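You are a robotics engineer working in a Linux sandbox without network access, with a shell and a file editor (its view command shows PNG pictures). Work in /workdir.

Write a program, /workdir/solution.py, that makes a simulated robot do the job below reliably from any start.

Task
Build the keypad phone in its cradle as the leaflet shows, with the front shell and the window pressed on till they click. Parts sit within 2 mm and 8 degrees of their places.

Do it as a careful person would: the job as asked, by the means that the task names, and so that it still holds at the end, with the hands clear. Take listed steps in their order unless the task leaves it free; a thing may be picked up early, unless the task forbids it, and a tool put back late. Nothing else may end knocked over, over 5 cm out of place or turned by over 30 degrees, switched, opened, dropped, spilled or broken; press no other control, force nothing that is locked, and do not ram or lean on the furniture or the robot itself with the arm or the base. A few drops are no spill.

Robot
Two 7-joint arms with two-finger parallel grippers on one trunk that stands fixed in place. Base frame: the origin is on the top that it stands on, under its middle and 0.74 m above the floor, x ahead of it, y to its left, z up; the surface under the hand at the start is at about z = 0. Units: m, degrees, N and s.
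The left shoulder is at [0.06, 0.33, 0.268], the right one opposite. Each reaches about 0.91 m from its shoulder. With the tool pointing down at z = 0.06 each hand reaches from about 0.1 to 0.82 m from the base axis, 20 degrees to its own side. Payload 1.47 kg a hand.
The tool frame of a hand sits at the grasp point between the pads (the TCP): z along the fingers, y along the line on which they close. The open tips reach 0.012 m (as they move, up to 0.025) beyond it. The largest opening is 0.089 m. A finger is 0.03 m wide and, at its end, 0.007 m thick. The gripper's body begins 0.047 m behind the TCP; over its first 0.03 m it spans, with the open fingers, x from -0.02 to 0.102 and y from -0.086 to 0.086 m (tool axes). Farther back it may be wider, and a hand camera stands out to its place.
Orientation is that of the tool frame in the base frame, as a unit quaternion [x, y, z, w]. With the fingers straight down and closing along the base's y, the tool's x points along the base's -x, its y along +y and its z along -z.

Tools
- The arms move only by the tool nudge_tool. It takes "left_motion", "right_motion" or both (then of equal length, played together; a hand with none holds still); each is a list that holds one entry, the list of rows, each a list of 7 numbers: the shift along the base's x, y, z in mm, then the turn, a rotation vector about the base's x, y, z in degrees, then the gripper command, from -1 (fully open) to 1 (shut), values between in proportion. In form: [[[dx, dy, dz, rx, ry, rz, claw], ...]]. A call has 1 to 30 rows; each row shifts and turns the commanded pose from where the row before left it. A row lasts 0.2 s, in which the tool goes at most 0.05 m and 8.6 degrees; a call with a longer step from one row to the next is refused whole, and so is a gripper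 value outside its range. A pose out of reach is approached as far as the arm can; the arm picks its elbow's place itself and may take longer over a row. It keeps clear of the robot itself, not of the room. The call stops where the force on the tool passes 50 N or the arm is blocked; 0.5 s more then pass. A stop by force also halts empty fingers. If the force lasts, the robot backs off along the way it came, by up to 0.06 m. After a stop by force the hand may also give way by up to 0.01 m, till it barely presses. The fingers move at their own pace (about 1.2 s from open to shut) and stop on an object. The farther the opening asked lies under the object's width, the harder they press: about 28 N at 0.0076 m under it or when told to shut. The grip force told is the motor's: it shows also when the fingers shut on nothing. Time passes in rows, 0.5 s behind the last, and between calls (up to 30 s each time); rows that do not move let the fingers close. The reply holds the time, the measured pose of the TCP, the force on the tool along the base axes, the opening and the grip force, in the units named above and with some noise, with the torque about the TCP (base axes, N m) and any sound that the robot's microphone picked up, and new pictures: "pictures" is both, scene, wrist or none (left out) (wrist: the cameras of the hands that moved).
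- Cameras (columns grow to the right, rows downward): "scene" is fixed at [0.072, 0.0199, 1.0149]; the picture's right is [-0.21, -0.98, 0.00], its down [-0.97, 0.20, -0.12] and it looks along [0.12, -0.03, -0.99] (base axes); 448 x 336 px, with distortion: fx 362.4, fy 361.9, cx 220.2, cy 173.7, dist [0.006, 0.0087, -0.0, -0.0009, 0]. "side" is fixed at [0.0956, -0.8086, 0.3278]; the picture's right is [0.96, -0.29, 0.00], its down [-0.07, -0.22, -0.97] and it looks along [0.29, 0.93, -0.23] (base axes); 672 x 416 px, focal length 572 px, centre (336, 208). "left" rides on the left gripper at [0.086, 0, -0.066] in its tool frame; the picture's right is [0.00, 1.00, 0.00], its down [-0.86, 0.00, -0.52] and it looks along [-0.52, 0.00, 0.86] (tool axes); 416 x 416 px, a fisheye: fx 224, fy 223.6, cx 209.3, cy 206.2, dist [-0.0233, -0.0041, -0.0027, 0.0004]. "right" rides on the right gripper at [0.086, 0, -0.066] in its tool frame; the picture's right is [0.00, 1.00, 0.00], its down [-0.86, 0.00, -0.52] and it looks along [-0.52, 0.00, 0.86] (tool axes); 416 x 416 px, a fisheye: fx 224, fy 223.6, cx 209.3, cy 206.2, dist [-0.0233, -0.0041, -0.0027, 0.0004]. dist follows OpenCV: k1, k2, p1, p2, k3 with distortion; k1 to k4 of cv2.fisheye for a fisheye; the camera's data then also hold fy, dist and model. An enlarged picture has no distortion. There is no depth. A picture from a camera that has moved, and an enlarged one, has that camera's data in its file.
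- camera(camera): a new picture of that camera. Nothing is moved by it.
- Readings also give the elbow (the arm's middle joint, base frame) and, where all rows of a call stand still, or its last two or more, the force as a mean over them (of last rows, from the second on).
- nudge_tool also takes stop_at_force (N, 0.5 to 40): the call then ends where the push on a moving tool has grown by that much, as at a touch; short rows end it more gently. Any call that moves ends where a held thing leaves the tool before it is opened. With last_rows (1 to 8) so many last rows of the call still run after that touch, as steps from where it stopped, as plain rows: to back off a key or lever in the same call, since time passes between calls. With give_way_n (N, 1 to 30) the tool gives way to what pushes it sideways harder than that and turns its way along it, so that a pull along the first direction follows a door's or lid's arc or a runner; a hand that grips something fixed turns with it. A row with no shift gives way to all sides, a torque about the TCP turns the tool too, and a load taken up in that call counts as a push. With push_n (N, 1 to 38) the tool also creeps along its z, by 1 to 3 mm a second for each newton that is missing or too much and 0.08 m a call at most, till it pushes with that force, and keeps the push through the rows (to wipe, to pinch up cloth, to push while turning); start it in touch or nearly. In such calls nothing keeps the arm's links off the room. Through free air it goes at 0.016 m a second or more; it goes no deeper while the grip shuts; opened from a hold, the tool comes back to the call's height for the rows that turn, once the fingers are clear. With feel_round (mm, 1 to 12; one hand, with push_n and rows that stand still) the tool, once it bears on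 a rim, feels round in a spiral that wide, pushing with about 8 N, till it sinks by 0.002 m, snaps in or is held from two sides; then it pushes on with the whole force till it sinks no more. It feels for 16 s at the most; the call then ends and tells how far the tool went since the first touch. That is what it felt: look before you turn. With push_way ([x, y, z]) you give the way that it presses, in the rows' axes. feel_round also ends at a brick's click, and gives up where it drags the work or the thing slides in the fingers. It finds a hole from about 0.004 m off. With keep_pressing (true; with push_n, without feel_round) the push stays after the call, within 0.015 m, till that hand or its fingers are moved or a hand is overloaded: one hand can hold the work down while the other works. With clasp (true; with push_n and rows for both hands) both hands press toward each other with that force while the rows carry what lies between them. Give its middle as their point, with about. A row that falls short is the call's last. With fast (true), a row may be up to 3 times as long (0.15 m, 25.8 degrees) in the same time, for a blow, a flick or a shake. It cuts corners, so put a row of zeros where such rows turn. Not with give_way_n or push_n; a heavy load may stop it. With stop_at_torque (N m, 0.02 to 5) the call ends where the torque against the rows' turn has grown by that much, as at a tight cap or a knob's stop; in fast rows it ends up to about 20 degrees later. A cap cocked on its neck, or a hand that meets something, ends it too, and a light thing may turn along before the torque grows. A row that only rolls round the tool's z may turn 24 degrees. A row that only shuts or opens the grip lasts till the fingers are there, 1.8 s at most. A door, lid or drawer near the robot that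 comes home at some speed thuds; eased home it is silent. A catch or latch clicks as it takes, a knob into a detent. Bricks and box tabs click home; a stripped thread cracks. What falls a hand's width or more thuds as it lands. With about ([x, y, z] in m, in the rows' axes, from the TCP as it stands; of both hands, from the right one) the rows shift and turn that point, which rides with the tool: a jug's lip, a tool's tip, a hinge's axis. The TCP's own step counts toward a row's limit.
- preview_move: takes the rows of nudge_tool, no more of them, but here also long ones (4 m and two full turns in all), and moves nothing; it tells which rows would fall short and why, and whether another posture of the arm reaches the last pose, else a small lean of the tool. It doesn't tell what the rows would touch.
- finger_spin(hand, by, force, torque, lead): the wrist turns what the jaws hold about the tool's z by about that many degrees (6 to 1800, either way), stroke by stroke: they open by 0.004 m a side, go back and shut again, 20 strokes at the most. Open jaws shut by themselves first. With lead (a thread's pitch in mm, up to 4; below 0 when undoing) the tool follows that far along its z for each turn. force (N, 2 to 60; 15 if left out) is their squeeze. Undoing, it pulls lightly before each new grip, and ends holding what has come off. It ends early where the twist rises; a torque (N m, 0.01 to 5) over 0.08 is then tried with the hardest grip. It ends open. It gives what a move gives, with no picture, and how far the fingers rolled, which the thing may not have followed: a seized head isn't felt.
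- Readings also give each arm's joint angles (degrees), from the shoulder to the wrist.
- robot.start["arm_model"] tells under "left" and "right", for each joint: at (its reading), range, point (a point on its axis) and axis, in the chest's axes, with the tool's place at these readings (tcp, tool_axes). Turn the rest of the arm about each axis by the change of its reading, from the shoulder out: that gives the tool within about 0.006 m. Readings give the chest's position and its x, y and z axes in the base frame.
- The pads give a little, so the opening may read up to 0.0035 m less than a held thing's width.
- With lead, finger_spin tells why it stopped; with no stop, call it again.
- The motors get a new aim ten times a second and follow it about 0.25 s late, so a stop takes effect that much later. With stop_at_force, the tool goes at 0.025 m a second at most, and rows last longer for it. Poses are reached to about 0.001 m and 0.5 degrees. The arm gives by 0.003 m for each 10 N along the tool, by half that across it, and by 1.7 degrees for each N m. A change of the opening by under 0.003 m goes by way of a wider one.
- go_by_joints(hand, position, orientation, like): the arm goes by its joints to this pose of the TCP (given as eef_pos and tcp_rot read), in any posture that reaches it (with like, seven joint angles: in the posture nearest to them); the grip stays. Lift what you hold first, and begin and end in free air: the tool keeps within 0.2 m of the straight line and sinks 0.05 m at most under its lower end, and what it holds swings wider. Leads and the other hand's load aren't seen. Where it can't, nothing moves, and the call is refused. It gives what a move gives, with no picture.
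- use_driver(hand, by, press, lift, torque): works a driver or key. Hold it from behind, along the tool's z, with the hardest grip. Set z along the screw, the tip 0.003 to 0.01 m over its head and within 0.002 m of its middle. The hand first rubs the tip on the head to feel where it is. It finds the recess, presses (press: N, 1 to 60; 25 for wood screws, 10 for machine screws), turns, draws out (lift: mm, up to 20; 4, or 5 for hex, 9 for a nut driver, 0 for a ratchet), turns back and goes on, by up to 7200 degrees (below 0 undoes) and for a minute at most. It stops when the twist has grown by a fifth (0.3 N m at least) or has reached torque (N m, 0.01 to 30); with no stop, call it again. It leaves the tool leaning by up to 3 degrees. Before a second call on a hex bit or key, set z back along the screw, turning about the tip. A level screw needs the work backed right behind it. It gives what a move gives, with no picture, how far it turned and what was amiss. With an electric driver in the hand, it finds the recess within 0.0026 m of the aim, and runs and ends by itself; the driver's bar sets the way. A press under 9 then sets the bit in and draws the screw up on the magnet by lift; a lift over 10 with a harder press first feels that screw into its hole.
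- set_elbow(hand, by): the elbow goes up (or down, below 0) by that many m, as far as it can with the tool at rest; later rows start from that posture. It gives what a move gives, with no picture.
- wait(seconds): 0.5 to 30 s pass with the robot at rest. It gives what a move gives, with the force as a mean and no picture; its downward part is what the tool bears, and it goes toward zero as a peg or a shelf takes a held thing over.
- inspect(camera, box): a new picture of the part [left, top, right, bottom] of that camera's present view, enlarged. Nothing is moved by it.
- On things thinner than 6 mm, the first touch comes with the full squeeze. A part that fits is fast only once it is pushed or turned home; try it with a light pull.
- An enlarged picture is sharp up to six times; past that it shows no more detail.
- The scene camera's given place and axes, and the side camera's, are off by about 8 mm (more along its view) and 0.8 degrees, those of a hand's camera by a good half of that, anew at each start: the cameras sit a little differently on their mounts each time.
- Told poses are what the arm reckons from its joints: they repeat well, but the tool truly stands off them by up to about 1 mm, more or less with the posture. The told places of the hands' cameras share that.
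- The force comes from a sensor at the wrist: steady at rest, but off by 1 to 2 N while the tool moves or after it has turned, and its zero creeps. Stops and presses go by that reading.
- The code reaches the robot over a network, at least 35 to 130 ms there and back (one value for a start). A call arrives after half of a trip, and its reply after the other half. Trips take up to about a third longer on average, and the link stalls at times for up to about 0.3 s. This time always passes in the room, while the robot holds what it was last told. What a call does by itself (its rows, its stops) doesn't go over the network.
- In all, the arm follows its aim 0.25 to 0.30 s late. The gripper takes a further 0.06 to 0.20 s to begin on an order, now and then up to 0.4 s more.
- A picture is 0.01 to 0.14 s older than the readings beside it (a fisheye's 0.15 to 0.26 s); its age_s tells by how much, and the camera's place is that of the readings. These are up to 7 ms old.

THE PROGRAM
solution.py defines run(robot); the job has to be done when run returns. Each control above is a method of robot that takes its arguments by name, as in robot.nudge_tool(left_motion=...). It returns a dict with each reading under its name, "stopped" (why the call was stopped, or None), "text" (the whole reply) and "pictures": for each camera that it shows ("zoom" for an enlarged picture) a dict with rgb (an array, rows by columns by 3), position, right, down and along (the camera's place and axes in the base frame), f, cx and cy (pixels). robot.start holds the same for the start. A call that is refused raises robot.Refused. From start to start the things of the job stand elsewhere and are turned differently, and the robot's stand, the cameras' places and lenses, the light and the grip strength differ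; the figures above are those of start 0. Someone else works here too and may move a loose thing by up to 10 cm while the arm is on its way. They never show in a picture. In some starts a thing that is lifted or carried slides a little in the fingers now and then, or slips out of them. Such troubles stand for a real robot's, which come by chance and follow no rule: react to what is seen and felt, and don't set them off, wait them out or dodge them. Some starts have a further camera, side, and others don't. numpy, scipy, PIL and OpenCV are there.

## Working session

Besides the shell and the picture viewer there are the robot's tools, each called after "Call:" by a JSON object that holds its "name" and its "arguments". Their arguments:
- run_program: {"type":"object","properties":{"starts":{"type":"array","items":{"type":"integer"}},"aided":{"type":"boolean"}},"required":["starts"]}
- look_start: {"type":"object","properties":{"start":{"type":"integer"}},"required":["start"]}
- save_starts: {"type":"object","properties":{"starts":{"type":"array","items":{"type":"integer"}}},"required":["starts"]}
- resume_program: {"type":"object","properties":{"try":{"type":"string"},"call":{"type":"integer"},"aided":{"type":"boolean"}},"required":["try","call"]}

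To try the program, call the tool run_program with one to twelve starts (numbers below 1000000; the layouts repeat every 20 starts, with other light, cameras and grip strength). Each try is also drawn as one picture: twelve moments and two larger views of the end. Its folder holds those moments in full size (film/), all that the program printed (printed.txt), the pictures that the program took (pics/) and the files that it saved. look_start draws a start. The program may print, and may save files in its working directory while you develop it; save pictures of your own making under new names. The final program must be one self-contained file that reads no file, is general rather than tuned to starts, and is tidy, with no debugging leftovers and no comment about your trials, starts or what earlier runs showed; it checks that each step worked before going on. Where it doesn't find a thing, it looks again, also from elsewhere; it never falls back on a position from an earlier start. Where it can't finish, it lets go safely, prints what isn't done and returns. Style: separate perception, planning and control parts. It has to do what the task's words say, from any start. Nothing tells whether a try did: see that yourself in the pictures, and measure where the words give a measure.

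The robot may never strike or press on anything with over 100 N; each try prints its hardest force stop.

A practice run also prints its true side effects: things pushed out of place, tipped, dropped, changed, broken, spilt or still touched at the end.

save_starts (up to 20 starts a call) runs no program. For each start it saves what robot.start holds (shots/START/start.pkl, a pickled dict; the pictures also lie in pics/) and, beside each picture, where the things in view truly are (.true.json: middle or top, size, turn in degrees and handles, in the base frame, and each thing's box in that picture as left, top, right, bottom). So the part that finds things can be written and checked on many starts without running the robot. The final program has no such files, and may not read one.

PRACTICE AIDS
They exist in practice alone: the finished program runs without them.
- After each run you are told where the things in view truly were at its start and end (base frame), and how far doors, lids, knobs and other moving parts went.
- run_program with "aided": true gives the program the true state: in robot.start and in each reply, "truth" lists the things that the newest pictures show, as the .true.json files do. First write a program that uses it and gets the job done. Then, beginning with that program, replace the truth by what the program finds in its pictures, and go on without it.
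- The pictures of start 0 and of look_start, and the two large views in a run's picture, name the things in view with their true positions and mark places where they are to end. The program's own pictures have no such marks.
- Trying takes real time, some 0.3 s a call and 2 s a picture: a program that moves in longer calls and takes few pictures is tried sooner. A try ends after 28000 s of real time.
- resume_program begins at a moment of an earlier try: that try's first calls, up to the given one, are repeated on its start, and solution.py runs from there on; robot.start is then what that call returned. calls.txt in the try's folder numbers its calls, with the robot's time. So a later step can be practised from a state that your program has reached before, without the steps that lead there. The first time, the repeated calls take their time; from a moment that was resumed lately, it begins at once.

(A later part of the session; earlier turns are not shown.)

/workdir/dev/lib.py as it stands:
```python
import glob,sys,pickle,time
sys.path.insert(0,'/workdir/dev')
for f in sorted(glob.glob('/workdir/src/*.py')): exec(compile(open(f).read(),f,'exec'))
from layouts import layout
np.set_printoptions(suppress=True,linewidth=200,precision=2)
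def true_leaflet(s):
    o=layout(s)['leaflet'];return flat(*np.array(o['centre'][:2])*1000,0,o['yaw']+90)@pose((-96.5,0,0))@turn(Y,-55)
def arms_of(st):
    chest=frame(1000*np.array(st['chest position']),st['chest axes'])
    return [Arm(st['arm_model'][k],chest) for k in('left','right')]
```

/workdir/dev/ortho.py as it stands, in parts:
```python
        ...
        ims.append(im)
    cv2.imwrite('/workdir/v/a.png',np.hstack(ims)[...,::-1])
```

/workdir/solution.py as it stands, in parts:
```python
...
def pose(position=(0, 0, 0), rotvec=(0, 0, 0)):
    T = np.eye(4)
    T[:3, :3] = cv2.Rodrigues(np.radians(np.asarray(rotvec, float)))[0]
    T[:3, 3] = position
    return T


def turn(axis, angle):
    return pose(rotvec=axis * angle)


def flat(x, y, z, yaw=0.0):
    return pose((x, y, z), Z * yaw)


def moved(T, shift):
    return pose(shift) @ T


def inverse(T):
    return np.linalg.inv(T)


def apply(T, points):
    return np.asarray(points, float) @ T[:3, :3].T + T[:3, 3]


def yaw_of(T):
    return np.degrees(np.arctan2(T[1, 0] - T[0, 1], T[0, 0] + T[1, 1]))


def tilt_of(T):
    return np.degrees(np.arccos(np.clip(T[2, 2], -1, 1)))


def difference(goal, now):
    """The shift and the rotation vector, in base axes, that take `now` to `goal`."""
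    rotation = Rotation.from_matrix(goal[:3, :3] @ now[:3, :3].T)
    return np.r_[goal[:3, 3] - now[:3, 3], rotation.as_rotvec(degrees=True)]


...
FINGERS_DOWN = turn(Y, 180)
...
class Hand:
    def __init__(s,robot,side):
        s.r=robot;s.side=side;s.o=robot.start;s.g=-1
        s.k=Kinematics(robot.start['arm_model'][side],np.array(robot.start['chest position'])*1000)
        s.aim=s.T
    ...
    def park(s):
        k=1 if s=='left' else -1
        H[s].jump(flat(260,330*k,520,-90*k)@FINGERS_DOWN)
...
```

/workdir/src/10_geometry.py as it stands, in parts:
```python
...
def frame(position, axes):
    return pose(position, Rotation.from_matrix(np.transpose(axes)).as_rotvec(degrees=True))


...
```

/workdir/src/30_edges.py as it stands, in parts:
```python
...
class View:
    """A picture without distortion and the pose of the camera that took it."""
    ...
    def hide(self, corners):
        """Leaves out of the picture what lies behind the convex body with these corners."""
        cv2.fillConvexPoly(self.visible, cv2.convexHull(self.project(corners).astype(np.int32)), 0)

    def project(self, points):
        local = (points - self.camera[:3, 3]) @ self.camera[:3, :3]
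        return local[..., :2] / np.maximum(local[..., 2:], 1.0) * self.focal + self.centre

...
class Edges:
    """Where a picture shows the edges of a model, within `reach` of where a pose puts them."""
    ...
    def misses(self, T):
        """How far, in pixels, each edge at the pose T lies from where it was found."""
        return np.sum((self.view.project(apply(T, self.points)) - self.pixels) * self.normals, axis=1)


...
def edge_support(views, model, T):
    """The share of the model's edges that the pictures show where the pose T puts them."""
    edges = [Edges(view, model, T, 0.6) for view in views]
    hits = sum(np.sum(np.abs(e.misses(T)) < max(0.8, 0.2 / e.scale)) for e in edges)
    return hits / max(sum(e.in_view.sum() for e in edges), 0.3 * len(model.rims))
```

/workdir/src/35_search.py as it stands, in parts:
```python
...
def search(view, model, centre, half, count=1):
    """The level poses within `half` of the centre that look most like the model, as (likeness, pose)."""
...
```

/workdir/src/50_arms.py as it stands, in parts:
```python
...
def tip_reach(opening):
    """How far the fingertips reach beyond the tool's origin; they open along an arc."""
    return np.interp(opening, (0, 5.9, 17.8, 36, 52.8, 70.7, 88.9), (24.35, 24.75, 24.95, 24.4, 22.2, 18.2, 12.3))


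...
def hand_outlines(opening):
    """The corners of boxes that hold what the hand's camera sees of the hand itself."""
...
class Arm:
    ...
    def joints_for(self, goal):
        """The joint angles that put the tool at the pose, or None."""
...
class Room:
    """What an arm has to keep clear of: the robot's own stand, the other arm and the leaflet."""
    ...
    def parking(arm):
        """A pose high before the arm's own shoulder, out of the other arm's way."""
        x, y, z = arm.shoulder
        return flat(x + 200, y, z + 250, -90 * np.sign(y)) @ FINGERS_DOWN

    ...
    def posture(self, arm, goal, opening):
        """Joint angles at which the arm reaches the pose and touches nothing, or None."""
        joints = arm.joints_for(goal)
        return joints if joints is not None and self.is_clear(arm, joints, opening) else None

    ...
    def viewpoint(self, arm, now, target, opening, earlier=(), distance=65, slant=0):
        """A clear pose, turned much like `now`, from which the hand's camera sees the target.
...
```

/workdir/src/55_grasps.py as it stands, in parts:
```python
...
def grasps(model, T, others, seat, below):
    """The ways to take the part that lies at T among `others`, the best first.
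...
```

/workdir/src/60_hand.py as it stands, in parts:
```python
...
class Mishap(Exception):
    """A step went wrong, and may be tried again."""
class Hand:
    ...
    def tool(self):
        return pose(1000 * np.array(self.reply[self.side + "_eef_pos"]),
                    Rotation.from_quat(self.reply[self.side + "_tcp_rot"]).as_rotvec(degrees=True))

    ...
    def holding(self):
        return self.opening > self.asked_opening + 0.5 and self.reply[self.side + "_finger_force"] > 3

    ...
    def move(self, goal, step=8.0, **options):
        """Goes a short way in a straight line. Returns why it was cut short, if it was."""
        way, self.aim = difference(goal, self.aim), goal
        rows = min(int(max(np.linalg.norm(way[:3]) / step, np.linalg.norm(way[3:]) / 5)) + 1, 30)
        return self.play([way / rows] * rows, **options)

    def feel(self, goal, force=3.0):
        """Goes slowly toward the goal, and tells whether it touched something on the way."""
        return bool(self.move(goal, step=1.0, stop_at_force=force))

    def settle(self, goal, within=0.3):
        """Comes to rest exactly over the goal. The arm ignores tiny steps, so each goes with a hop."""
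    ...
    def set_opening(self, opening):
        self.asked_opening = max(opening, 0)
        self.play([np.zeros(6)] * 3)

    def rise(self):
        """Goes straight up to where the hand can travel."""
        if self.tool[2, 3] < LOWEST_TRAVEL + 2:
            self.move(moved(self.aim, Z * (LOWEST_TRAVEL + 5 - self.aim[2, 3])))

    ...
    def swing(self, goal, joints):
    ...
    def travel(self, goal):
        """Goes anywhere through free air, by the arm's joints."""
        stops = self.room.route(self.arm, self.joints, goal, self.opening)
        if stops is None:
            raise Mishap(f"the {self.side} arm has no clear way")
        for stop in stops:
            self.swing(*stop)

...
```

```bash
cd /workdir && cat > src/70_job.py <<'E'
# --------------------------------------------------------------------------------------
# Control: the job
# --------------------------------------------------------------------------------------

LOOK_OPENING = 60
SQUEEZE = 4.5               # how far under a part's width the fingers are told to close


class Job:
    """Keeps track of where everything is, and takes the leaflet's steps."""

    def __init__(self, robot):
        chest = frame(1000 * np.array(robot.start["chest position"]), robot.start["chest axes"])
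        arms = {side: Arm(robot.start["arm_model"][side], chest) for side in ("left", "right")}
        self.room = Room(list(arms.values()))
        self.hands = [Hand(robot, side, arm, self.room) for side, arm in arms.items()]
        self.active = None
        self.lying = {}                              # what lies about, in the base frame
        self.built = {BACK_SHELL: np.eye(4)}         # what sits in the phone, in the phone's frame

    def use(self, hand):
        """Makes way for the hand: only one is over the table at a time."""
        if self.active not in (None, hand):
            self.active.park()
        self.active = hand
        return hand

    def things(self, hand, without=None):
        known = {**self.lying, **{model: hand.phone @ T for model, T in self.built.items()}}
        return {model: T for model, T in known.items() if model is not without}

    def seat(self, hand, model):
        base, place = SEATS[model]
        return hand.phone @ self.built[base] @ pose(place)

    def by_distance(self, point):
        """The hands, the one better placed for work at the point first."""
        return sorted(self.hands, key=lambda hand: abs(np.linalg.norm(point[:2] - hand.arm.shoulder[:2]) - 380)
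                      - 80 * (hand is self.active))

    def look(self, hand, target, radius, **how):
        """Takes the hand to where it sees the target, and returns the view."""
        self.use(hand).rise()
        goal = self.room.viewpoint(hand.arm, hand.tool, target, LOOK_OPENING, **how)
        if goal is None:
            raise Mishap(f"the {hand.side} hand cannot get a look at {target.round()}")
        if hand.asked_opening != LOOK_OPENING:
            hand.set_opening(LOOK_OPENING)
        hand.travel(goal)
        return hand.view(target, radius)

    def calibrate(self, hand):
        """Finds how the hand's camera sits, and where the back shell is as this arm reckons."""
        shell = self.lying[BACK_SHELL]
        self.use(hand).set_opening(FULL_OPENING)
        views, tools = [], []
        for yaw, ahead in ((0, 80), (0, 10), (90, 10), (90, 80), (180, 80), (180, 10), (270, 10)):
            goal = shell @ flat(0, 0, 58, yaw) @ FINGERS_DOWN @ pose(-ahead * X)
            if hand.posture(goal) is not None:
                hand.travel(goal)
                views.append(hand.view(shell[:3, 3], 75))
                tools.append(hand.tool)
        mount, phone, support = calibrate(views, tools, hand.mount, shell)
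        print("calibrated", hand.side, len(views), support, difference(mount, hand.mount), difference(phone, shell))
        if support < 0.4:
            raise Mishap("the views of the back shell do not agree")
        phone = flat(*phone[:3, 3], yaw_of(phone))

        hand.set_opening(4)
        floor = [phone @ flat(-15, 0, FLOOR + tip_reach(4), yaw) @ FINGERS_DOWN for yaw in (180, 0)]
        floor = next(T for T in floor if hand.posture(T) is not None)
        hand.travel(moved(floor, 25 * Z))
        hand.move(moved(floor, 14 * Z), stop_at_force=3)
        if not hand.feel(moved(floor, -14 * Z)):
            raise Mishap("the fingers did not touch the back shell")
        error = hand.tool[2, 3] - floor[2, 3]
        print("touch", error, hand.tool[:3, 3], hand.reply[hand.side + "_ft_force"])
        hand.mount, hand.phone = moved(mount, -error * Z), moved(phone, error * Z)
        hand.rise()

    def measure(self, hand, model, near):
        """The pose of a part that is close to the pose `near`, from two views, or None."""
        target, views = apply(near, model.top), []
        views.append(self.look(hand, target, model.radius + 10, slant=8))
        score, rough = search(views[0], model, near[:3, 3], 10)[0]
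        views.append(self.look(hand, apply(rough, model.top), model.radius + 8, earlier=views, slant=30))
        T, support = measure(views, model, rough)
        print("measured", model.name, hand.side, round(score, 2), round(support, 2), T[:3, 3], round(yaw_of(T), 1), round(tilt_of(T), 1))
        return T if support > 0.5 else None

    def plan(self, model):
        """The hand and the grasp with which to take the part."""
        T, choices = self.lying[model], []
        for rank, hand in enumerate(self.by_distance(T[:3, 3])):
            others = self.things(hand, without=model)
            for grasp in grasps(model, T, others, self.seat(hand, model), others):
                places = [T] if grasp.goal is None else [T, grasp.goal]
                if all(hand.posture(moved(place @ grasp.tool, lift * Z), grasp.opening) is not None
                       for place in places for lift in (0, 40)):
                    choices.append((grasp.cost + rank, hand, grasp))
                    break
        if not choices:
            raise Mishap(f"no hand can take the {model.name} where it lies")
        return min(choices, key=lambda choice: choice[0])[1:]

    def pick(self, hand, model, grasp):
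        """Takes the part up, and returns its pose in the tool's frame."""
        goal = self.lying[model] @ grasp.tool
        hand.set_opening(grasp.opening)
        hand.travel(moved(goal, Z * (LOWEST_TRAVEL + 5 - goal[2, 3])))
        hand.settle(moved(goal, 8 * Z), within=0.6)
        touched = hand.feel(goal)
        held = inverse(hand.tool) @ self.lying[model]
        hand.set_opening(grasp.width - SQUEEZE)
        print("pick", touched, difference(hand.tool, goal), hand.opening, hand.reply[hand.side + "_finger_force"], hand.reply[hand.side + "_ft_force"])
        hand.rise()
        if not hand.holding:
            raise Mishap(f"the {model.name} did not stay in the fingers")
        return moved(held, -Y * apply(held, model.top)[1])

    def insert(self, hand, model, grasp, held):
        """Sets the held part into its seat and lets go."""
        goal = grasp.goal @ inverse(held)
        hand.travel(moved(goal, Z * max(LOWEST_TRAVEL + 5 - goal[2, 3], 18)))
        view = hand.view(apply(hand.tool @ held, model.top), model.radius + 5)
        if not hand.holding:
            raise Mishap(f"the {model.name} slipped out of the fingers")
        seen = fit([view], model, hand.tool @ held, (3, 3, 0.02, 0.2, 0.2, 3), 2)
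        print("in hand", difference(inverse(hand.tool) @ seen, held), edge_support([view], model, seen), difference(inverse(hand.tool) @ fit([view], model, seen, FREE, 0.5), held))
        held = inverse(hand.tool) @ seen
        goal = grasp.goal @ inverse(held)
        hand.settle(moved(goal, (12 if model is FRONT_SHELL else 6) * Z))
        print("settled", difference(hand.tool, goal))
        touched = hand.feel(moved(goal, -1.5 * Z))
        print("down", touched, difference(hand.tool, goal), grasp.drop, hand.reply[hand.side + "_ft_force"])
        hand.set_opening(grasp.width + ROOM_TO_RELEASE)
        hand.rise()

    def install(self, model):
        hand, grasp = self.plan(model)
        T = self.measure(hand, model, self.lying[model])
        if T is None:
            raise Mishap(f"the {model.name} is not where it was")
        self.lying[model] = flat(*(apply(T, model.top) - model.top), yaw_of(T)) if tilt_of(T) < 3 else T
        hand, grasp = self.plan(model)
        print("plan", hand.side, grasp.cost, grasp.width, grasp.drop, apply(inverse(grasp.tool), model.top), tilt_of(grasp.tool))
        self.use(hand)
        held = self.pick(hand, model, grasp)
        self.insert(hand, model, grasp, held)
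        T = self.measure(hand, model, grasp.goal)
        if T is not None:
            print("result", difference(inverse(grasp.goal) @ T, np.eye(4)))
        del self.lying[model]
        self.built[model] = inverse(hand.phone) @ self.seat(hand, model)
E
cat > dev/build.py <<'E'
import glob,sys
parts=[open(f).read().strip('\n') for f in sorted(glob.glob('/workdir/src/*.py'))]
parts+=[open(f'/workdir/dev/{n}.py').read() for n in sys.argv[1:]]
open('/workdir/solution.py','w').write('\n\n\n'.join(parts).rstrip('\n')+'\n')
E
cat > dev/log.py <<'E'
import pickle,atexit,time
np.set_printoptions(suppress=True,linewidth=200,precision=2)
LOG=[]
_View=View.__init__
def _vi(self,picture,camera):
    _View(self,picture,camera);self.raw=picture
View.__init__=_vi
_view=Hand.view
def _lv(self,centre,radius):
    v=_view(self,centre,radius)
    v.n=len(LOG)
    LOG.append(dict(pic={k:v.raw[k] for k in('rgb','f','cx','cy')},camera=v.camera,tool=self.tool,opening=self.opening,side=self.side,centre=np.array(centre),radius=radius))
    print('   [view %d t=%.0f]'%(v.n,self.reply['t']))
    return v
Hand.view=_lv
_play=Hand.play
def _lp(self,steps,**o):
    r=_play(self,steps,**o)
    extra=[l for l in self.reply['text'].split('\n') if not l.startswith(('t:','left_','right_','chest'))]
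    if extra or r: print('   [',r,extra,[k for k in self.reply if not k.startswith(('left_','right_','chest')) and k not in('t','text','stopped','pictures')],']')
    return r
Hand.play=_lp
def save_log(): pickle.dump(LOG,open('views.pkl','wb'))
E
cat > dev/t1.py <<'E'
def run(robot):
    try: go(robot)
    finally: save_log()
def go(robot):
    j=Job(robot)
    j.room.leaflet=flat(559,106,0,5)@pose((-96.5,0,0))@turn(Y,-55)
    j.lying={BACK_SHELL:flat(293,120,12,-90),MOTOR:flat(348,10,0,-134),CAMERA:flat(311,231,0,-140),LOUDSPEAKER:flat(415,213,0,120),ANTENNA:flat(212,87,0,8),BATTERY:flat(219,152,0,95),EARPIECE:flat(233,40,0,60),MAIN_BOARD:flat(292,370,12,-78),FRONT_SHELL:flat(355,-105,5,-65),WINDOW:flat(282,-94,12,-65),DISPLAY:flat(222,-116,12,-65),KEY_MAT:flat(258,-193,12,-65)}
    for h in j.hands:
        T=j.room.parking(h.arm);h.swing(T,h.arm.joints_for(T))
    for h in j.hands:
        j.calibrate(h)
        for p in ((-15,0,2),(-15,0,2),(-15,22.9,4),(0,32,0),(0,55,-12),(50.3,-16.85,8)):
            T=h.phone@flat(*p,180)@FINGERS_DOWN;T=moved(T,Z*tip_reach(4))
            if p[1]==32: T=moved(T,4*X)
            h.travel(moved(T,Z*(65-T[2,3])));h.move(moved(T,5*Z));h.feel(moved(T,-5*Z))
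            z=h.tool[2,3];o=robot.wait(seconds=0.5)
            print('probe',p,z-tip_reach(4),o[h.side+'_eef_pos'],o[h.side+'_ft_force']);h.rise()
    for m in SEATS:
        try: j.install(m)
        except Exception as e:
            import traceback;traceback.print_exc();print('FAIL',m.name,e);return
E
python3 dev/build.py log t1
```

```text
(no output)
```

Call:
{"name": "run_program", "arguments": {"starts": [2]}}

```text
start 2: the program ran to its end; ended at 290 s after 192 calls; force stops 0; side effects: none; picture: runs/010_start2/film.png
truly, at the start (base frame, m): antenna block middle [0.212, 0.087, 0.003], turned 8.0 degrees; loudspeaker middle [0.415, 0.213, 0.003], turned 120.0 degrees; camera module middle [0.311, 0.231, 0.003], turned -140.0 degrees; vibration motor middle [0.348, 0.01, 0.003], turned -134.0 degrees; grey battery middle [0.219, 0.152, 0.003], turned 95.0 degrees; main board middle [0.292, 0.37, 0.013], turned -78.0 degrees; key mat middle [0.258, -0.193, 0.015], turned -65.0 degrees; small display middle [0.222, -0.116, 0.014], turned -65.0 degrees; earpiece middle [0.233, 0.04, 0.002], turned 60.0 degrees; front shell middle [0.355, -0.105, 0.011], turned -65.0 degrees; display window middle [0.282, -0.094, 0.013], turned -65.0 degrees; parts board middle [0.297, -0.131, 0.006], turned -65.0 degrees; leaflet middle [0.559, 0.106, 0.133], turned -85.0 degrees; back shell middle [0.293, 0.12, 0.018], turned -90.0 degrees; parts board middle [0.245, 0.36, 0.006], turned -78.0 degrees; connector bracket middle [0.365, -0.349, 0.007], turned -90.0 degrees
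truly, at the end (base frame, m): antenna block middle [0.212, 0.087, 0.003], turned 8.0 degrees; loudspeaker middle [0.429, 0.224, 0.003], turned 153.0 degrees; vibration motor middle [0.285, 0.076, 0.016], turned 88.0 degrees; grey battery middle [0.219, 0.152, 0.003], turned 95.0 degrees; main board middle [0.292, 0.37, 0.013], turned -78.0 degrees; key mat middle [0.258, -0.193, 0.015], turned -65.0 degrees; small display middle [0.222, -0.116, 0.014], turned -65.0 degrees; earpiece middle [0.233, 0.04, 0.002], turned 60.0 degrees; front shell middle [0.355, -0.105, 0.011], turned -65.0 degrees; display window middle [0.282, -0.094, 0.013], turned -65.0 degrees; back shell middle [0.293, 0.12, 0.018], turned -90.0 degrees; leaflet middle [0.559, 0.106, 0.133], turned -85.0 degrees; parts board middle [0.245, 0.36, 0.006], turned -78.0 degrees; parts board middle [0.297, -0.131, 0.006], turned -65.0 degrees
 tool's z of", 'stopped in row 8 (left hand)'] ]
down True [ 0.48 -0.43  1.21 -0.05 -0.15  0.04] 0.8295238724369822 [0.0, 0.4, 1.6]
   [ None ["left joints allow a turn about the tool's z of: [80.0, -270.0]"] ["left joints allow a turn about the tool's z of"] ]
   [ None ["left joints allow a turn about the tool's z of: [80.0, -350.0]"] ["left joints allow a turn about the tool's z of"] ]
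   [ None ["left joints allow a turn about the tool's z of: [80.0, -350.0]"] ["left joints allow a turn about the tool's z of"] ]
   [view 22 t=266]
   [view 23 t=268]
measured vibration motor left 0.92 0.71 [285.66  74.62  14.04] 85.8 10.2
result [  1.01   0.07   0.36 -15.67  -1.29 175.34]
   [view 24 t=272]
   [view 25 t=276]
measured loudspeaker left 0.95 0.82 [415.67 212.97   0.49] 119.3 0.4
plan left 1.2493827160493831 22.0 0 [-2.   -0.   22.52] 180.0
   [ None ["left joints allow a turn about the tool's z of: [70.0, -280.0]"] ["left joints allow a turn about the tool's z of"] ]
   [ None ["left joints allow a turn about the tool's z of: [130.0, -220.0]"] ["left joints allow a turn about the tool's z of"] ]
   [ None ["left joints allow a turn about the tool's z of: [140.0, -220.0]"] ["left joints allow a turn about the tool's z of"] ]
   [ None ["left joints allow a turn about the tool's z of: [140.0, -220.0]"] ["left joints allow a turn about the tool's z of"] ]
pick False [ 0.22  0.18 -0.02  0.16  0.04  0.18] 22.1 16.4 [0.0, 0.0, 0.3]
   [ None ["left joints allow a turn about the tool's z of: [130.0, -210.0]"] ["left joints allow a turn about the tool's z of"] ]
Traceback (most recent call last):
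  File "solution.py", line 1152, in go
    try: j.install(m)
         ~~~~~~~~~^^^
  File "solution.py", line 1100, in install
    self.insert(hand, model, grasp, held)
    ~~~~~~~~~~~^^^^^^^^^^^^^^^^^^^^^^^^^^
  File "solution.py", line 1075, in insert
    hand.travel(moved(goal, Z * max(LOWEST_TRAVEL + 5 - goal[2, 3], 18)))
    ~~~~~~~~~~~^^^^^^^^^^^^^^^^^^^^^^^^^^^^^^^^^^^^^^^^^^^^^^^^^^^^^^^^^^
  File "solution.py", line 933, in travel
    self.swing(*stop)
    ~~~~~~~~~~^^^^^^^
  File "solution.py", line 925, in swing
    raise Mishap(f"the {self.side} arm was stopped: {self.reply['stopped']}")
<run_path>.Mishap: the left arm was stopped: stopped (left hand): the held thing left the tool; the commanded pose is now the measured one
FAIL loudspeaker the left arm was stopped: stopped (left hand): the held thing left the tool; the commanded pose is now the measured one
```

```bash
cd /workdir; grep -v "None \[" runs/010_start2/printed.txt | cut -c1-250; wc -l solution.py; ls runs/010_start2; cat > dev/views.py <<'E'
import sys,pickle,cv2,numpy as np,glob
# views.py run ids... (a-b ranges) ; out v/a.png
run=glob.glob('/workdir/runs/%s*'%sys.argv[1])[0]
L=pickle.load(open(run+'/views.pkl','rb'));ids=[]
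for a in sys.argv[2:]:
    if '-' in a: x,y=a.split('-');ids+=range(int(x),min(int(y)+1,len(L)))
    else: ids.append(int(a))
cols=min(len(ids),4 if len(ids)<=12 else 6);S=416 if len(ids)<=4 else 330 if len(ids)<=12 else 260
m=np.zeros((-(-len(ids)//cols)*S,cols*S,3),np.uint8)
for k,i in enumerate(ids):
    im=cv2.resize(L[i]['pic']['rgb'][...,::-1],(S,S),interpolation=cv2.INTER_AREA);cv2.putText(im,str(i),(3,14),0,.5,(0,255,255))
    m[k//cols*S:k//cols*S+S,k%cols*S:k%cols*S+S]=im
cv2.imwrite('/workdir/v/a.png',m)
E
python3 dev/views.py 010 14-25
```

```text
   [view 0 t=15]
   [view 1 t=18]
   [view 2 t=25]
   [view 3 t=27]
   [view 4 t=31]
   [view 5 t=33]
   [view 6 t=37]
calibrated left 7 0.6848137535816619 [ 1.99  3.46  0.   -0.3  -0.32  0.1 ] [ 0.29 -0.4  -5.95 -0.1  -0.08 -0.24]
   [ stopped in row 11 (left hand): the force on the tool changed by as much as was asked; the commanded pose now lies on the row's line, as far along as the tool got ["left joints allow a turn about the tool's z of: [130.0, -230.0]", "stopped in row
touch 5.624627832742249 [293.7 134.7  38.3] [0.0, 0.3, -0.1]
   [ stopped in row 8 (left hand): the force on the tool changed by as much as was asked; the commanded pose now lies on the row's line, as far along as the tool got ["left joints allow a turn about the tool's z of: [130.0, -230.0]", "stopped in row 
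probe (-15, 0, 2) 14.078813559322029 [0.2938, 0.1345, 0.0387] [0.1, 0.1, 0.3]
   [ stopped in row 8 (left hand): the force on the tool changed by as much as was asked; the commanded pose now lies on the row's line, as far along as the tool got ["left joints allow a turn about the tool's z of: [130.0, -230.0]", "stopped in row 
probe (-15, 0, 2) 13.878813559322033 [0.2936, 0.1345, 0.0385] [-0.4, 0.2, 1.0]
   [ stopped in row 9 (left hand): the force on the tool changed by as much as was asked; the commanded pose now lies on the row's line, as far along as the tool got ["left joints allow a turn about the tool's z of: [120.0, -230.0]", "stopped in row 
probe (-15, 22.9, 4) 15.578813559322036 [0.3165, 0.1344, 0.0402] [0.0, -0.2, 0.8]
   [ stopped in row 7 (left hand): the force on the tool changed by as much as was asked; the commanded pose now lies on the row's line, as far along as the tool got ["left joints allow a turn about the tool's z of: [120.0, -220.0]", "stopped in row 
probe (0, 32, 0) 12.17881355932203 [0.3297, 0.1194, 0.0368] [0.1, -0.1, 0.5]
   [ stopped in row 8 (left hand): the force on the tool changed by as much as was asked; the commanded pose now lies on the row's line, as far along as the tool got ["left joints allow a turn about the tool's z of: [120.0, -230.0]", "stopped in row 
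probe (0, 55, -12) 0.4788135593220346 [0.3489, 0.1193, 0.0251] [0.0, -0.2, 0.3]
   [ stopped in row 9 (left hand): the force on the tool changed by as much as was asked; the commanded pose now lies on the row's line, as far along as the tool got ["left joints allow a turn about the tool's z of: [130.0, -210.0]", "stopped in row 
probe (50.3, -16.85, 8) 19.478813559322035 [0.2762, 0.0694, 0.044] [0.1, -0.1, 0.0]
   [view 7 t=98]
   [view 8 t=101]
   [view 9 t=105]
   [view 10 t=107]
   [view 11 t=114]
   [view 12 t=116]
   [view 13 t=120]
calibrated right 7 0.7040523945968072 [-6.45  1.51  0.   -0.07 -0.44  0.06] [-0.93 -0.53  0.89  0.01  0.15 -0.17]
   [ stopped in row 18 (right hand): the force on the tool changed by as much as was asked; the commanded pose now lies on the row's line, as far along as the tool got ["right joints allow a turn about the tool's z of: [60.0, -360.0]", "stopped in ro
touch -1.515608546180765 [292.3 134.9  38. ] [-0.5, 0.1, 0.0]
   [ stopped in row 9 (right hand): the force on the tool changed by as much as was asked; the commanded pose now lies on the row's line, as far along as the tool got ["right joints allow a turn about the tool's z of: [60.0, -360.0]", "stopped in row
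probe (-15, 0, 2) 13.078813559322029 [0.2916, 0.1345, 0.0378] [0.1, 0.1, 0.0]
   [ stopped in row 9 (right hand): the force on the tool changed by as much as was asked; the commanded pose now lies on the row's line, as far along as the tool got ["right joints allow a turn about the tool's z of: [60.0, -360.0]", "stopped in row
probe (-15, 0, 2) 12.978813559322035 [0.2925, 0.135, 0.0377] [-0.2, -0.1, 1.1]
   [ stopped in row 10 (right hand): the force on the tool changed by as much as was asked; the commanded pose now lies on the row's line, as far along as the tool got ["right joints allow a turn about the tool's z of: [60.0, -360.0]", "stopped in ro
probe (-15, 22.9, 4) 15.078813559322029 [0.3149, 0.1343, 0.0397] [-0.1, -0.4, 0.6]
   [ stopped in row 8 (right hand): the force on the tool changed by as much as was asked; the commanded pose now lies on the row's line, as far along as the tool got ["right joints allow a turn about the tool's z of: [60.0, -360.0]", "stopped in row
probe (0, 32, 0) 11.67881355932203 [0.3285, 0.1193, 0.0363] [-0.1, -0.1, 0.3]
   [ stopped in row 9 (right hand): the force on the tool changed by as much as was asked; the commanded pose now lies on the row's line, as far along as the tool got ["right joints allow a turn about the tool's z of: [60.0, -360.0]", "stopped in row
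probe (0, 55, -12) -0.32118644067796964 [0.3475, 0.1195, 0.0243] [-0.1, 0.0, 0.3]
   [ stopped in row 10 (right hand): the force on the tool changed by as much as was asked; the commanded pose now lies on the row's line, as far along as the tool got ["right joints allow a turn about the tool's z of: [30.0, -360.0]", "stopped in ro
probe (50.3, -16.85, 8) 18.978813559322035 [0.2755, 0.0694, 0.0433] [0.0, -0.6, 0.1]
   [view 14 t=185]
   [view 15 t=187]
measured camera module left 0.89 0.75 [311.02 229.93  -0.44] 40.0 2.4
plan left 2.477777777777778 9.0 0 [-12.   -0.   22.5] 180.0
pick False [-0.44  0.07  0.04  0.04 -0.11  0.02] 8.8 20.5 [-0.1, 0.0, 0.2]
   [view 16 t=210]
in hand [-1.82  0.04 -0.    0.01 -0.3   0.23] 0.9285714285714286 [ 1.15  0.11 -2.73  0.28 -0.71  0.89]
settled [ 0.3   0.23  5.81 -0.18 -0.1  -0.01]
   [ stopped in row 7 (left hand): the force on the tool changed by as much as was asked; the commanded pose now lies on the row's line, as far along as the tool got ["left joints allow a turn about the tool's z of: [310.0, -40.0]", "stopped in row 7
down True [ 0.2   0.13  1.31 -0.18 -0.1  -0.17] 0 [-0.1, 0.1, 0.2]
   [view 17 t=224]
   [view 18 t=227]
measured camera module left 0.94 0.74 [301.01  76.82  15.08] -0.6 12.1
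result [-1.25  0.4   1.4   9.6   9.42 89.23]
   [view 19 t=231]
   [view 20 t=233]
measured vibration motor left 0.91 0.83 [348.71   9.18  -0.2 ] 45.8 2.4
plan left 4.678853709890042 13.0 0.8295238724369822 [ 9.4   0.   22.65] 165.00000000000003
pick False [ 0.55 -0.18 -0.    0.07 -0.15  0.06] 13.299999999999999 15.0 [-0.1, -0.2, 0.0]
   [view 21 t=251]
in hand [-1.03  0.12  0.27 -0.27  0.31 -1.11] 0.8289473684210527 [ 0.07  0.13 -0.91  0.17  2.98 -0.66]
settled [-0.02  0.37  5.21 -0.05 -0.15  0.04]
   [ stopped in row 8 (left hand): the force on the tool changed by as much as was asked; the commanded pose now lies on the row's line, as far along as the tool got ["left joints allow a turn about the tool's z of: [80.0, -270.0]", "stopped in row 8
down True [ 0.48 -0.43  1.21 -0.05 -0.15  0.04] 0.8295238724369822 [0.0, 0.4, 1.6]
   [view 22 t=266]
   [view 23 t=268]
measured vibration motor left 0.92 0.71 [285.66  74.62  14.04] 85.8 10.2
result [  1.01   0.07   0.36 -15.67  -1.29 175.34]
   [view 24 t=272]
   [view 25 t=276]
measured loudspeaker left 0.95 0.82 [415.67 212.97   0.49] 119.3 0.4
plan left 1.2493827160493831 22.0 0 [-2.   -0.   22.52] 180.0
pick False [ 0.22  0.18 -0.02  0.16  0.04  0.18] 22.1 16.4 [0.0, 0.0, 0.3]
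Traceback (most recent call last):
  File "solution.py", line 1152, in go
    try: j.install(m)
         ~~~~~~~~~^^^
  File "solution.py", line 1100, in install
    self.insert(hand, model, grasp, held)
    ~~~~~~~~~~~^^^^^^^^^^^^^^^^^^^^^^^^^^
  File "solution.py", line 1075, in insert
    hand.travel(moved(goal, Z * max(LOWEST_TRAVEL + 5 - goal[2, 3], 18)))
    ~~~~~~~~~~~^^^^^^^^^^^^^^^^^^^^^^^^^^^^^^^^^^^^^^^^^^^^^^^^^^^^^^^^^^
  File "solution.py", line 933, in travel
    self.swing(*stop)
    ~~~~~~~~~~^^^^^^^
  File "solution.py", line 925, in swing
    raise Mishap(f"the {self.side} arm was stopped: {self.reply['stopped']}")
<run_path>.Mishap: the left arm was stopped: stopped (left hand): the held thing left the tool; the commanded pose is now the measured one
FAIL loudspeaker the left arm was stopped: stopped (left hand): the held thing left the tool; the commanded pose is now the measured one
1154 solution.py
calls.txt
film
film.png
pics
printed.txt
solution.py
views.pkl
```

View /workdir/v/a.png

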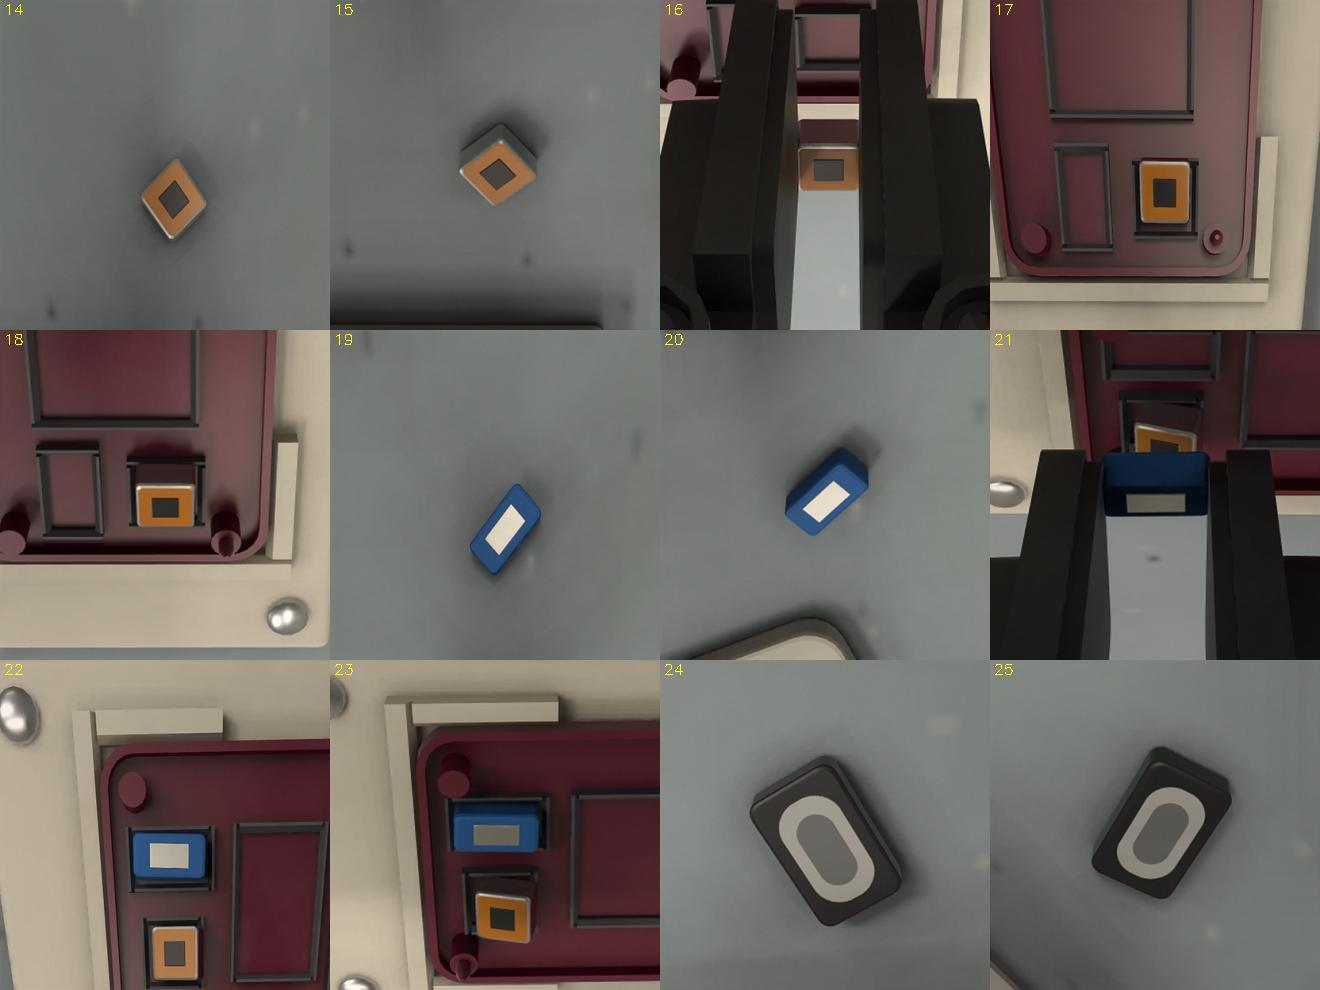

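```bash
cd /workdir && cat >> dev/lib.py <<'E'
def load(run):
    L=pickle.load(open(glob.glob('/workdir/runs/%s*'%run)[0]+'/views.pkl','rb'));V=[]
    for l in L:
        v=View(l['pic'],l['camera']);v.l=l;v.tool=l['tool']
        for b in hand_outlines(l['opening']): v.hide(apply(l['tool'],b))
        V.append(v)
    return V
def draw(view,items,sc=2,reach=0.6):
    im=(view.rgb*(0.6+0.4*view.visible[...,None])*1.2).clip(0,255).astype(np.uint8)[...,::-1]
    im=cv2.resize(im,None,fx=sc,fy=sc,interpolation=cv2.INTER_CUBIC)
    for model,T in items:
        e=Edges(view,model,T,reach)
        for p,m in zip(view.project(apply(T,e.points)),e.misses(T)):
            cv2.circle(im,tuple(np.round((p+.5)*sc-.5).astype(int).tolist()),1,(0,255,0) if abs(m)<1 else (0,0,255),-1)
    return im
def show(ims,cols=3,out='a'):
    H=max(i.shape[0] for i in ims);W=max(i.shape[1] for i in ims);m=np.zeros((-(-len(ims)//cols)*H,min(cols,len(ims))*W,3),np.uint8)
    for k,i in enumerate(ims): m[k//cols*H:k//cols*H+i.shape[0],k%cols*W:k%cols*W+i.shape[1]]=i
    cv2.imwrite(f'/workdir/v/{out}.png',m)
E
cat > /tmp/t.py <<'E'
exec(open('/workdir/dev/lib.py').read())
V=load('010')
m0=inverse(V[0].tool)@V[0].camera
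m,P,s=calibrate(V[:7],[v.tool for v in V[:7]],m0,flat(293,120,12,-90))
for v in V[:7]: print(difference(inverse(P)@fit([v],BACK_SHELL,P,SLIDING,1),np.eye(4)),difference(inverse(P)@fit([v],BACK_SHELL,P,FREE,1),np.eye(4)))
P=flat(*P[:3,3]+[0,0,5.62],yaw_of(P))
ims=[]
for i in(16,17,18,21,22,23):
    v=V[i];T=fit([v],BACK_SHELL,P,(20,20,0,0,0,0),1)
    print(i,round(yaw_of(v.tool@FINGERS_DOWN)),apply(inverse(P),v.camera[:3,3]),difference(inverse(P)@T,np.eye(4))[:2],difference(inverse(P)@fit([v],BACK_SHELL,T,(20,20,20,0,0,0),1),np.eye(4))[:3],round(edge_support([v],BACK_SHELL,T),2))
    ims.append(draw(v,[(BACK_SHELL,T)],1.5))
for a,b,mod,p in((17,18,CAMERA,(44,7.5,2)),(22,23,MOTOR,(44,-7.5,2)),(22,23,CAMERA,(44,7.5,2))):
    T,s=measure([V[a],V[b]],mod,search(V[a],mod,apply(P,p),10)[0][1]);print(apply(inverse(P)@T,mod.top)-p-mod.top,(inverse(P)@T)[:3,2],s)
    ims+=[draw(V[k],[(mod,T)],1.5) for k in(a,b)]
show(ims[:10],4)
E
python3 /tmp/t.py; tail -60 runs/010_start2/calls.txt | cut -c1-130
```

```text
[-0.1  -0.01 -0.    0.    0.   -0.13] [-0.12  0.01  1.6   0.29 -2.02 -0.09]
[-0.06  0.01 -0.    0.    0.   -0.  ] [ 0.02  0.01 -0.09 -0.06 -0.3  -0.  ]
[ 0.11  0.03  0.    0.    0.   -0.03] [ 0.14  0.23 -0.31  0.53  0.21  0.1 ]
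[ 0.91 -0.43  0.    0.    0.    0.35] [ 0.63 -0.39  3.29  2.35  2.5  -0.01]
[-0.65 -0.17  0.    0.    0.   -0.04] [-2.06 -0.24  1.9  -0.78 -2.77 -0.4 ]
[-0.04 -0.01  0.    0.    0.    0.03] [-0.21  0.01 -0.33  0.12  0.37  0.03]
[ 0.05 -0.02  0.    0.    0.    0.  ] [ 0.07 -0.23 -0.25 -0.6   0.2  -0.11]
16 -90 [-55.41  11.35 121.38] [ 0.14 -0.  ] [ 0.46  0.   -0.35] 0.11
17 -90 [ 57.27  10.96 142.2 ] [0.14 1.13] [ 0.09  1.06 -1.18] 0.76
18 -90 [-38.63  11.53 142.35] [0.1  0.45] [ 0.19  0.45 -0.15] 0.86
21 0 [  41.25 -107.18   97.53] [-0.27  0.11] [-0.26  0.36 -0.22] 0.38
22 -1 [ 41.     5.38 142.03] [-0.2   0.42] [-0.12  0.18 -1.38] 0.73
23 -1 [ 39.2  -89.59 142.21] [-0.2  0.1] [-0.19  0.16 -0.1 ] 0.9
[-0.2   0.39  1.29] [ 0.21 -0.    0.98] 0.7380952380952381
[0.07 0.05 0.28] [-0.02 -0.01  1.  ] 0.7065217391304348
[-0.49  0.13  1.31] [ 0.22 -0.01  0.98] 1.0
133 209.8 s wait
134 209.8 s inspect
135 211.1 s nudge_tool
136 212.1 s nudge_tool
137 213.1 s nudge_tool
138 214.1 s nudge_tool
139 215.1 s nudge_tool
140 217.0 s nudge_tool
141 218.6 s nudge_tool
142 219.8 s nudge_tool
143 221.9 s nudge_tool
144 223.2 s go_by_joints
145 224.3 s wait
146 224.3 s inspect
147 225.5 s go_by_joints
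148 226.6 s wait
149 226.7 s inspect
150 229.8 s go_by_joints
151 230.9 s wait
152 231.0 s inspect
153 232.2 s go_by_joints
154 233.3 s wait
155 233.4 s inspect
156 236.5 s nudge_tool
157 240.0 s go_by_joints
158 241.6 s nudge_tool
159 244.0 s nudge_tool
160 245.6 s nudge_tool
161 247.2 s nudge_tool
162 250.0 s go_by_joints
163 251.1 s wait
164 251.2 s inspect
165 252.4 s nudge_tool
166 253.4 s nudge_tool
167 254.4 s nudge_tool
168 255.5 s nudge_tool
169 256.5 s nudge_tool
170 258.6 s nudge_tool
171 260.0 s nudge_tool
172 261.2 s nudge_tool
173 263.1 s nudge_tool
174 264.7 s go_by_joints
175 265.8 s wait
176 265.9 s inspect
177 267.0 s go_by_joints
178 268.1 s wait
179 268.2 s inspect
180 271.3 s go_by_joints
181 272.4 s wait
182 272.5 s inspect
183 274.6 s go_by_joints
184 275.7 s wait
185 275.8 s inspect
186 278.8 s nudge_tool
187 280.8 s go_by_joints
188 282.5 s nudge_tool
189 284.9 s nudge_tool
190 287.0 s nudge_tool
191 288.6 s nudge_tool
192 290.4 s go_by_joints
```

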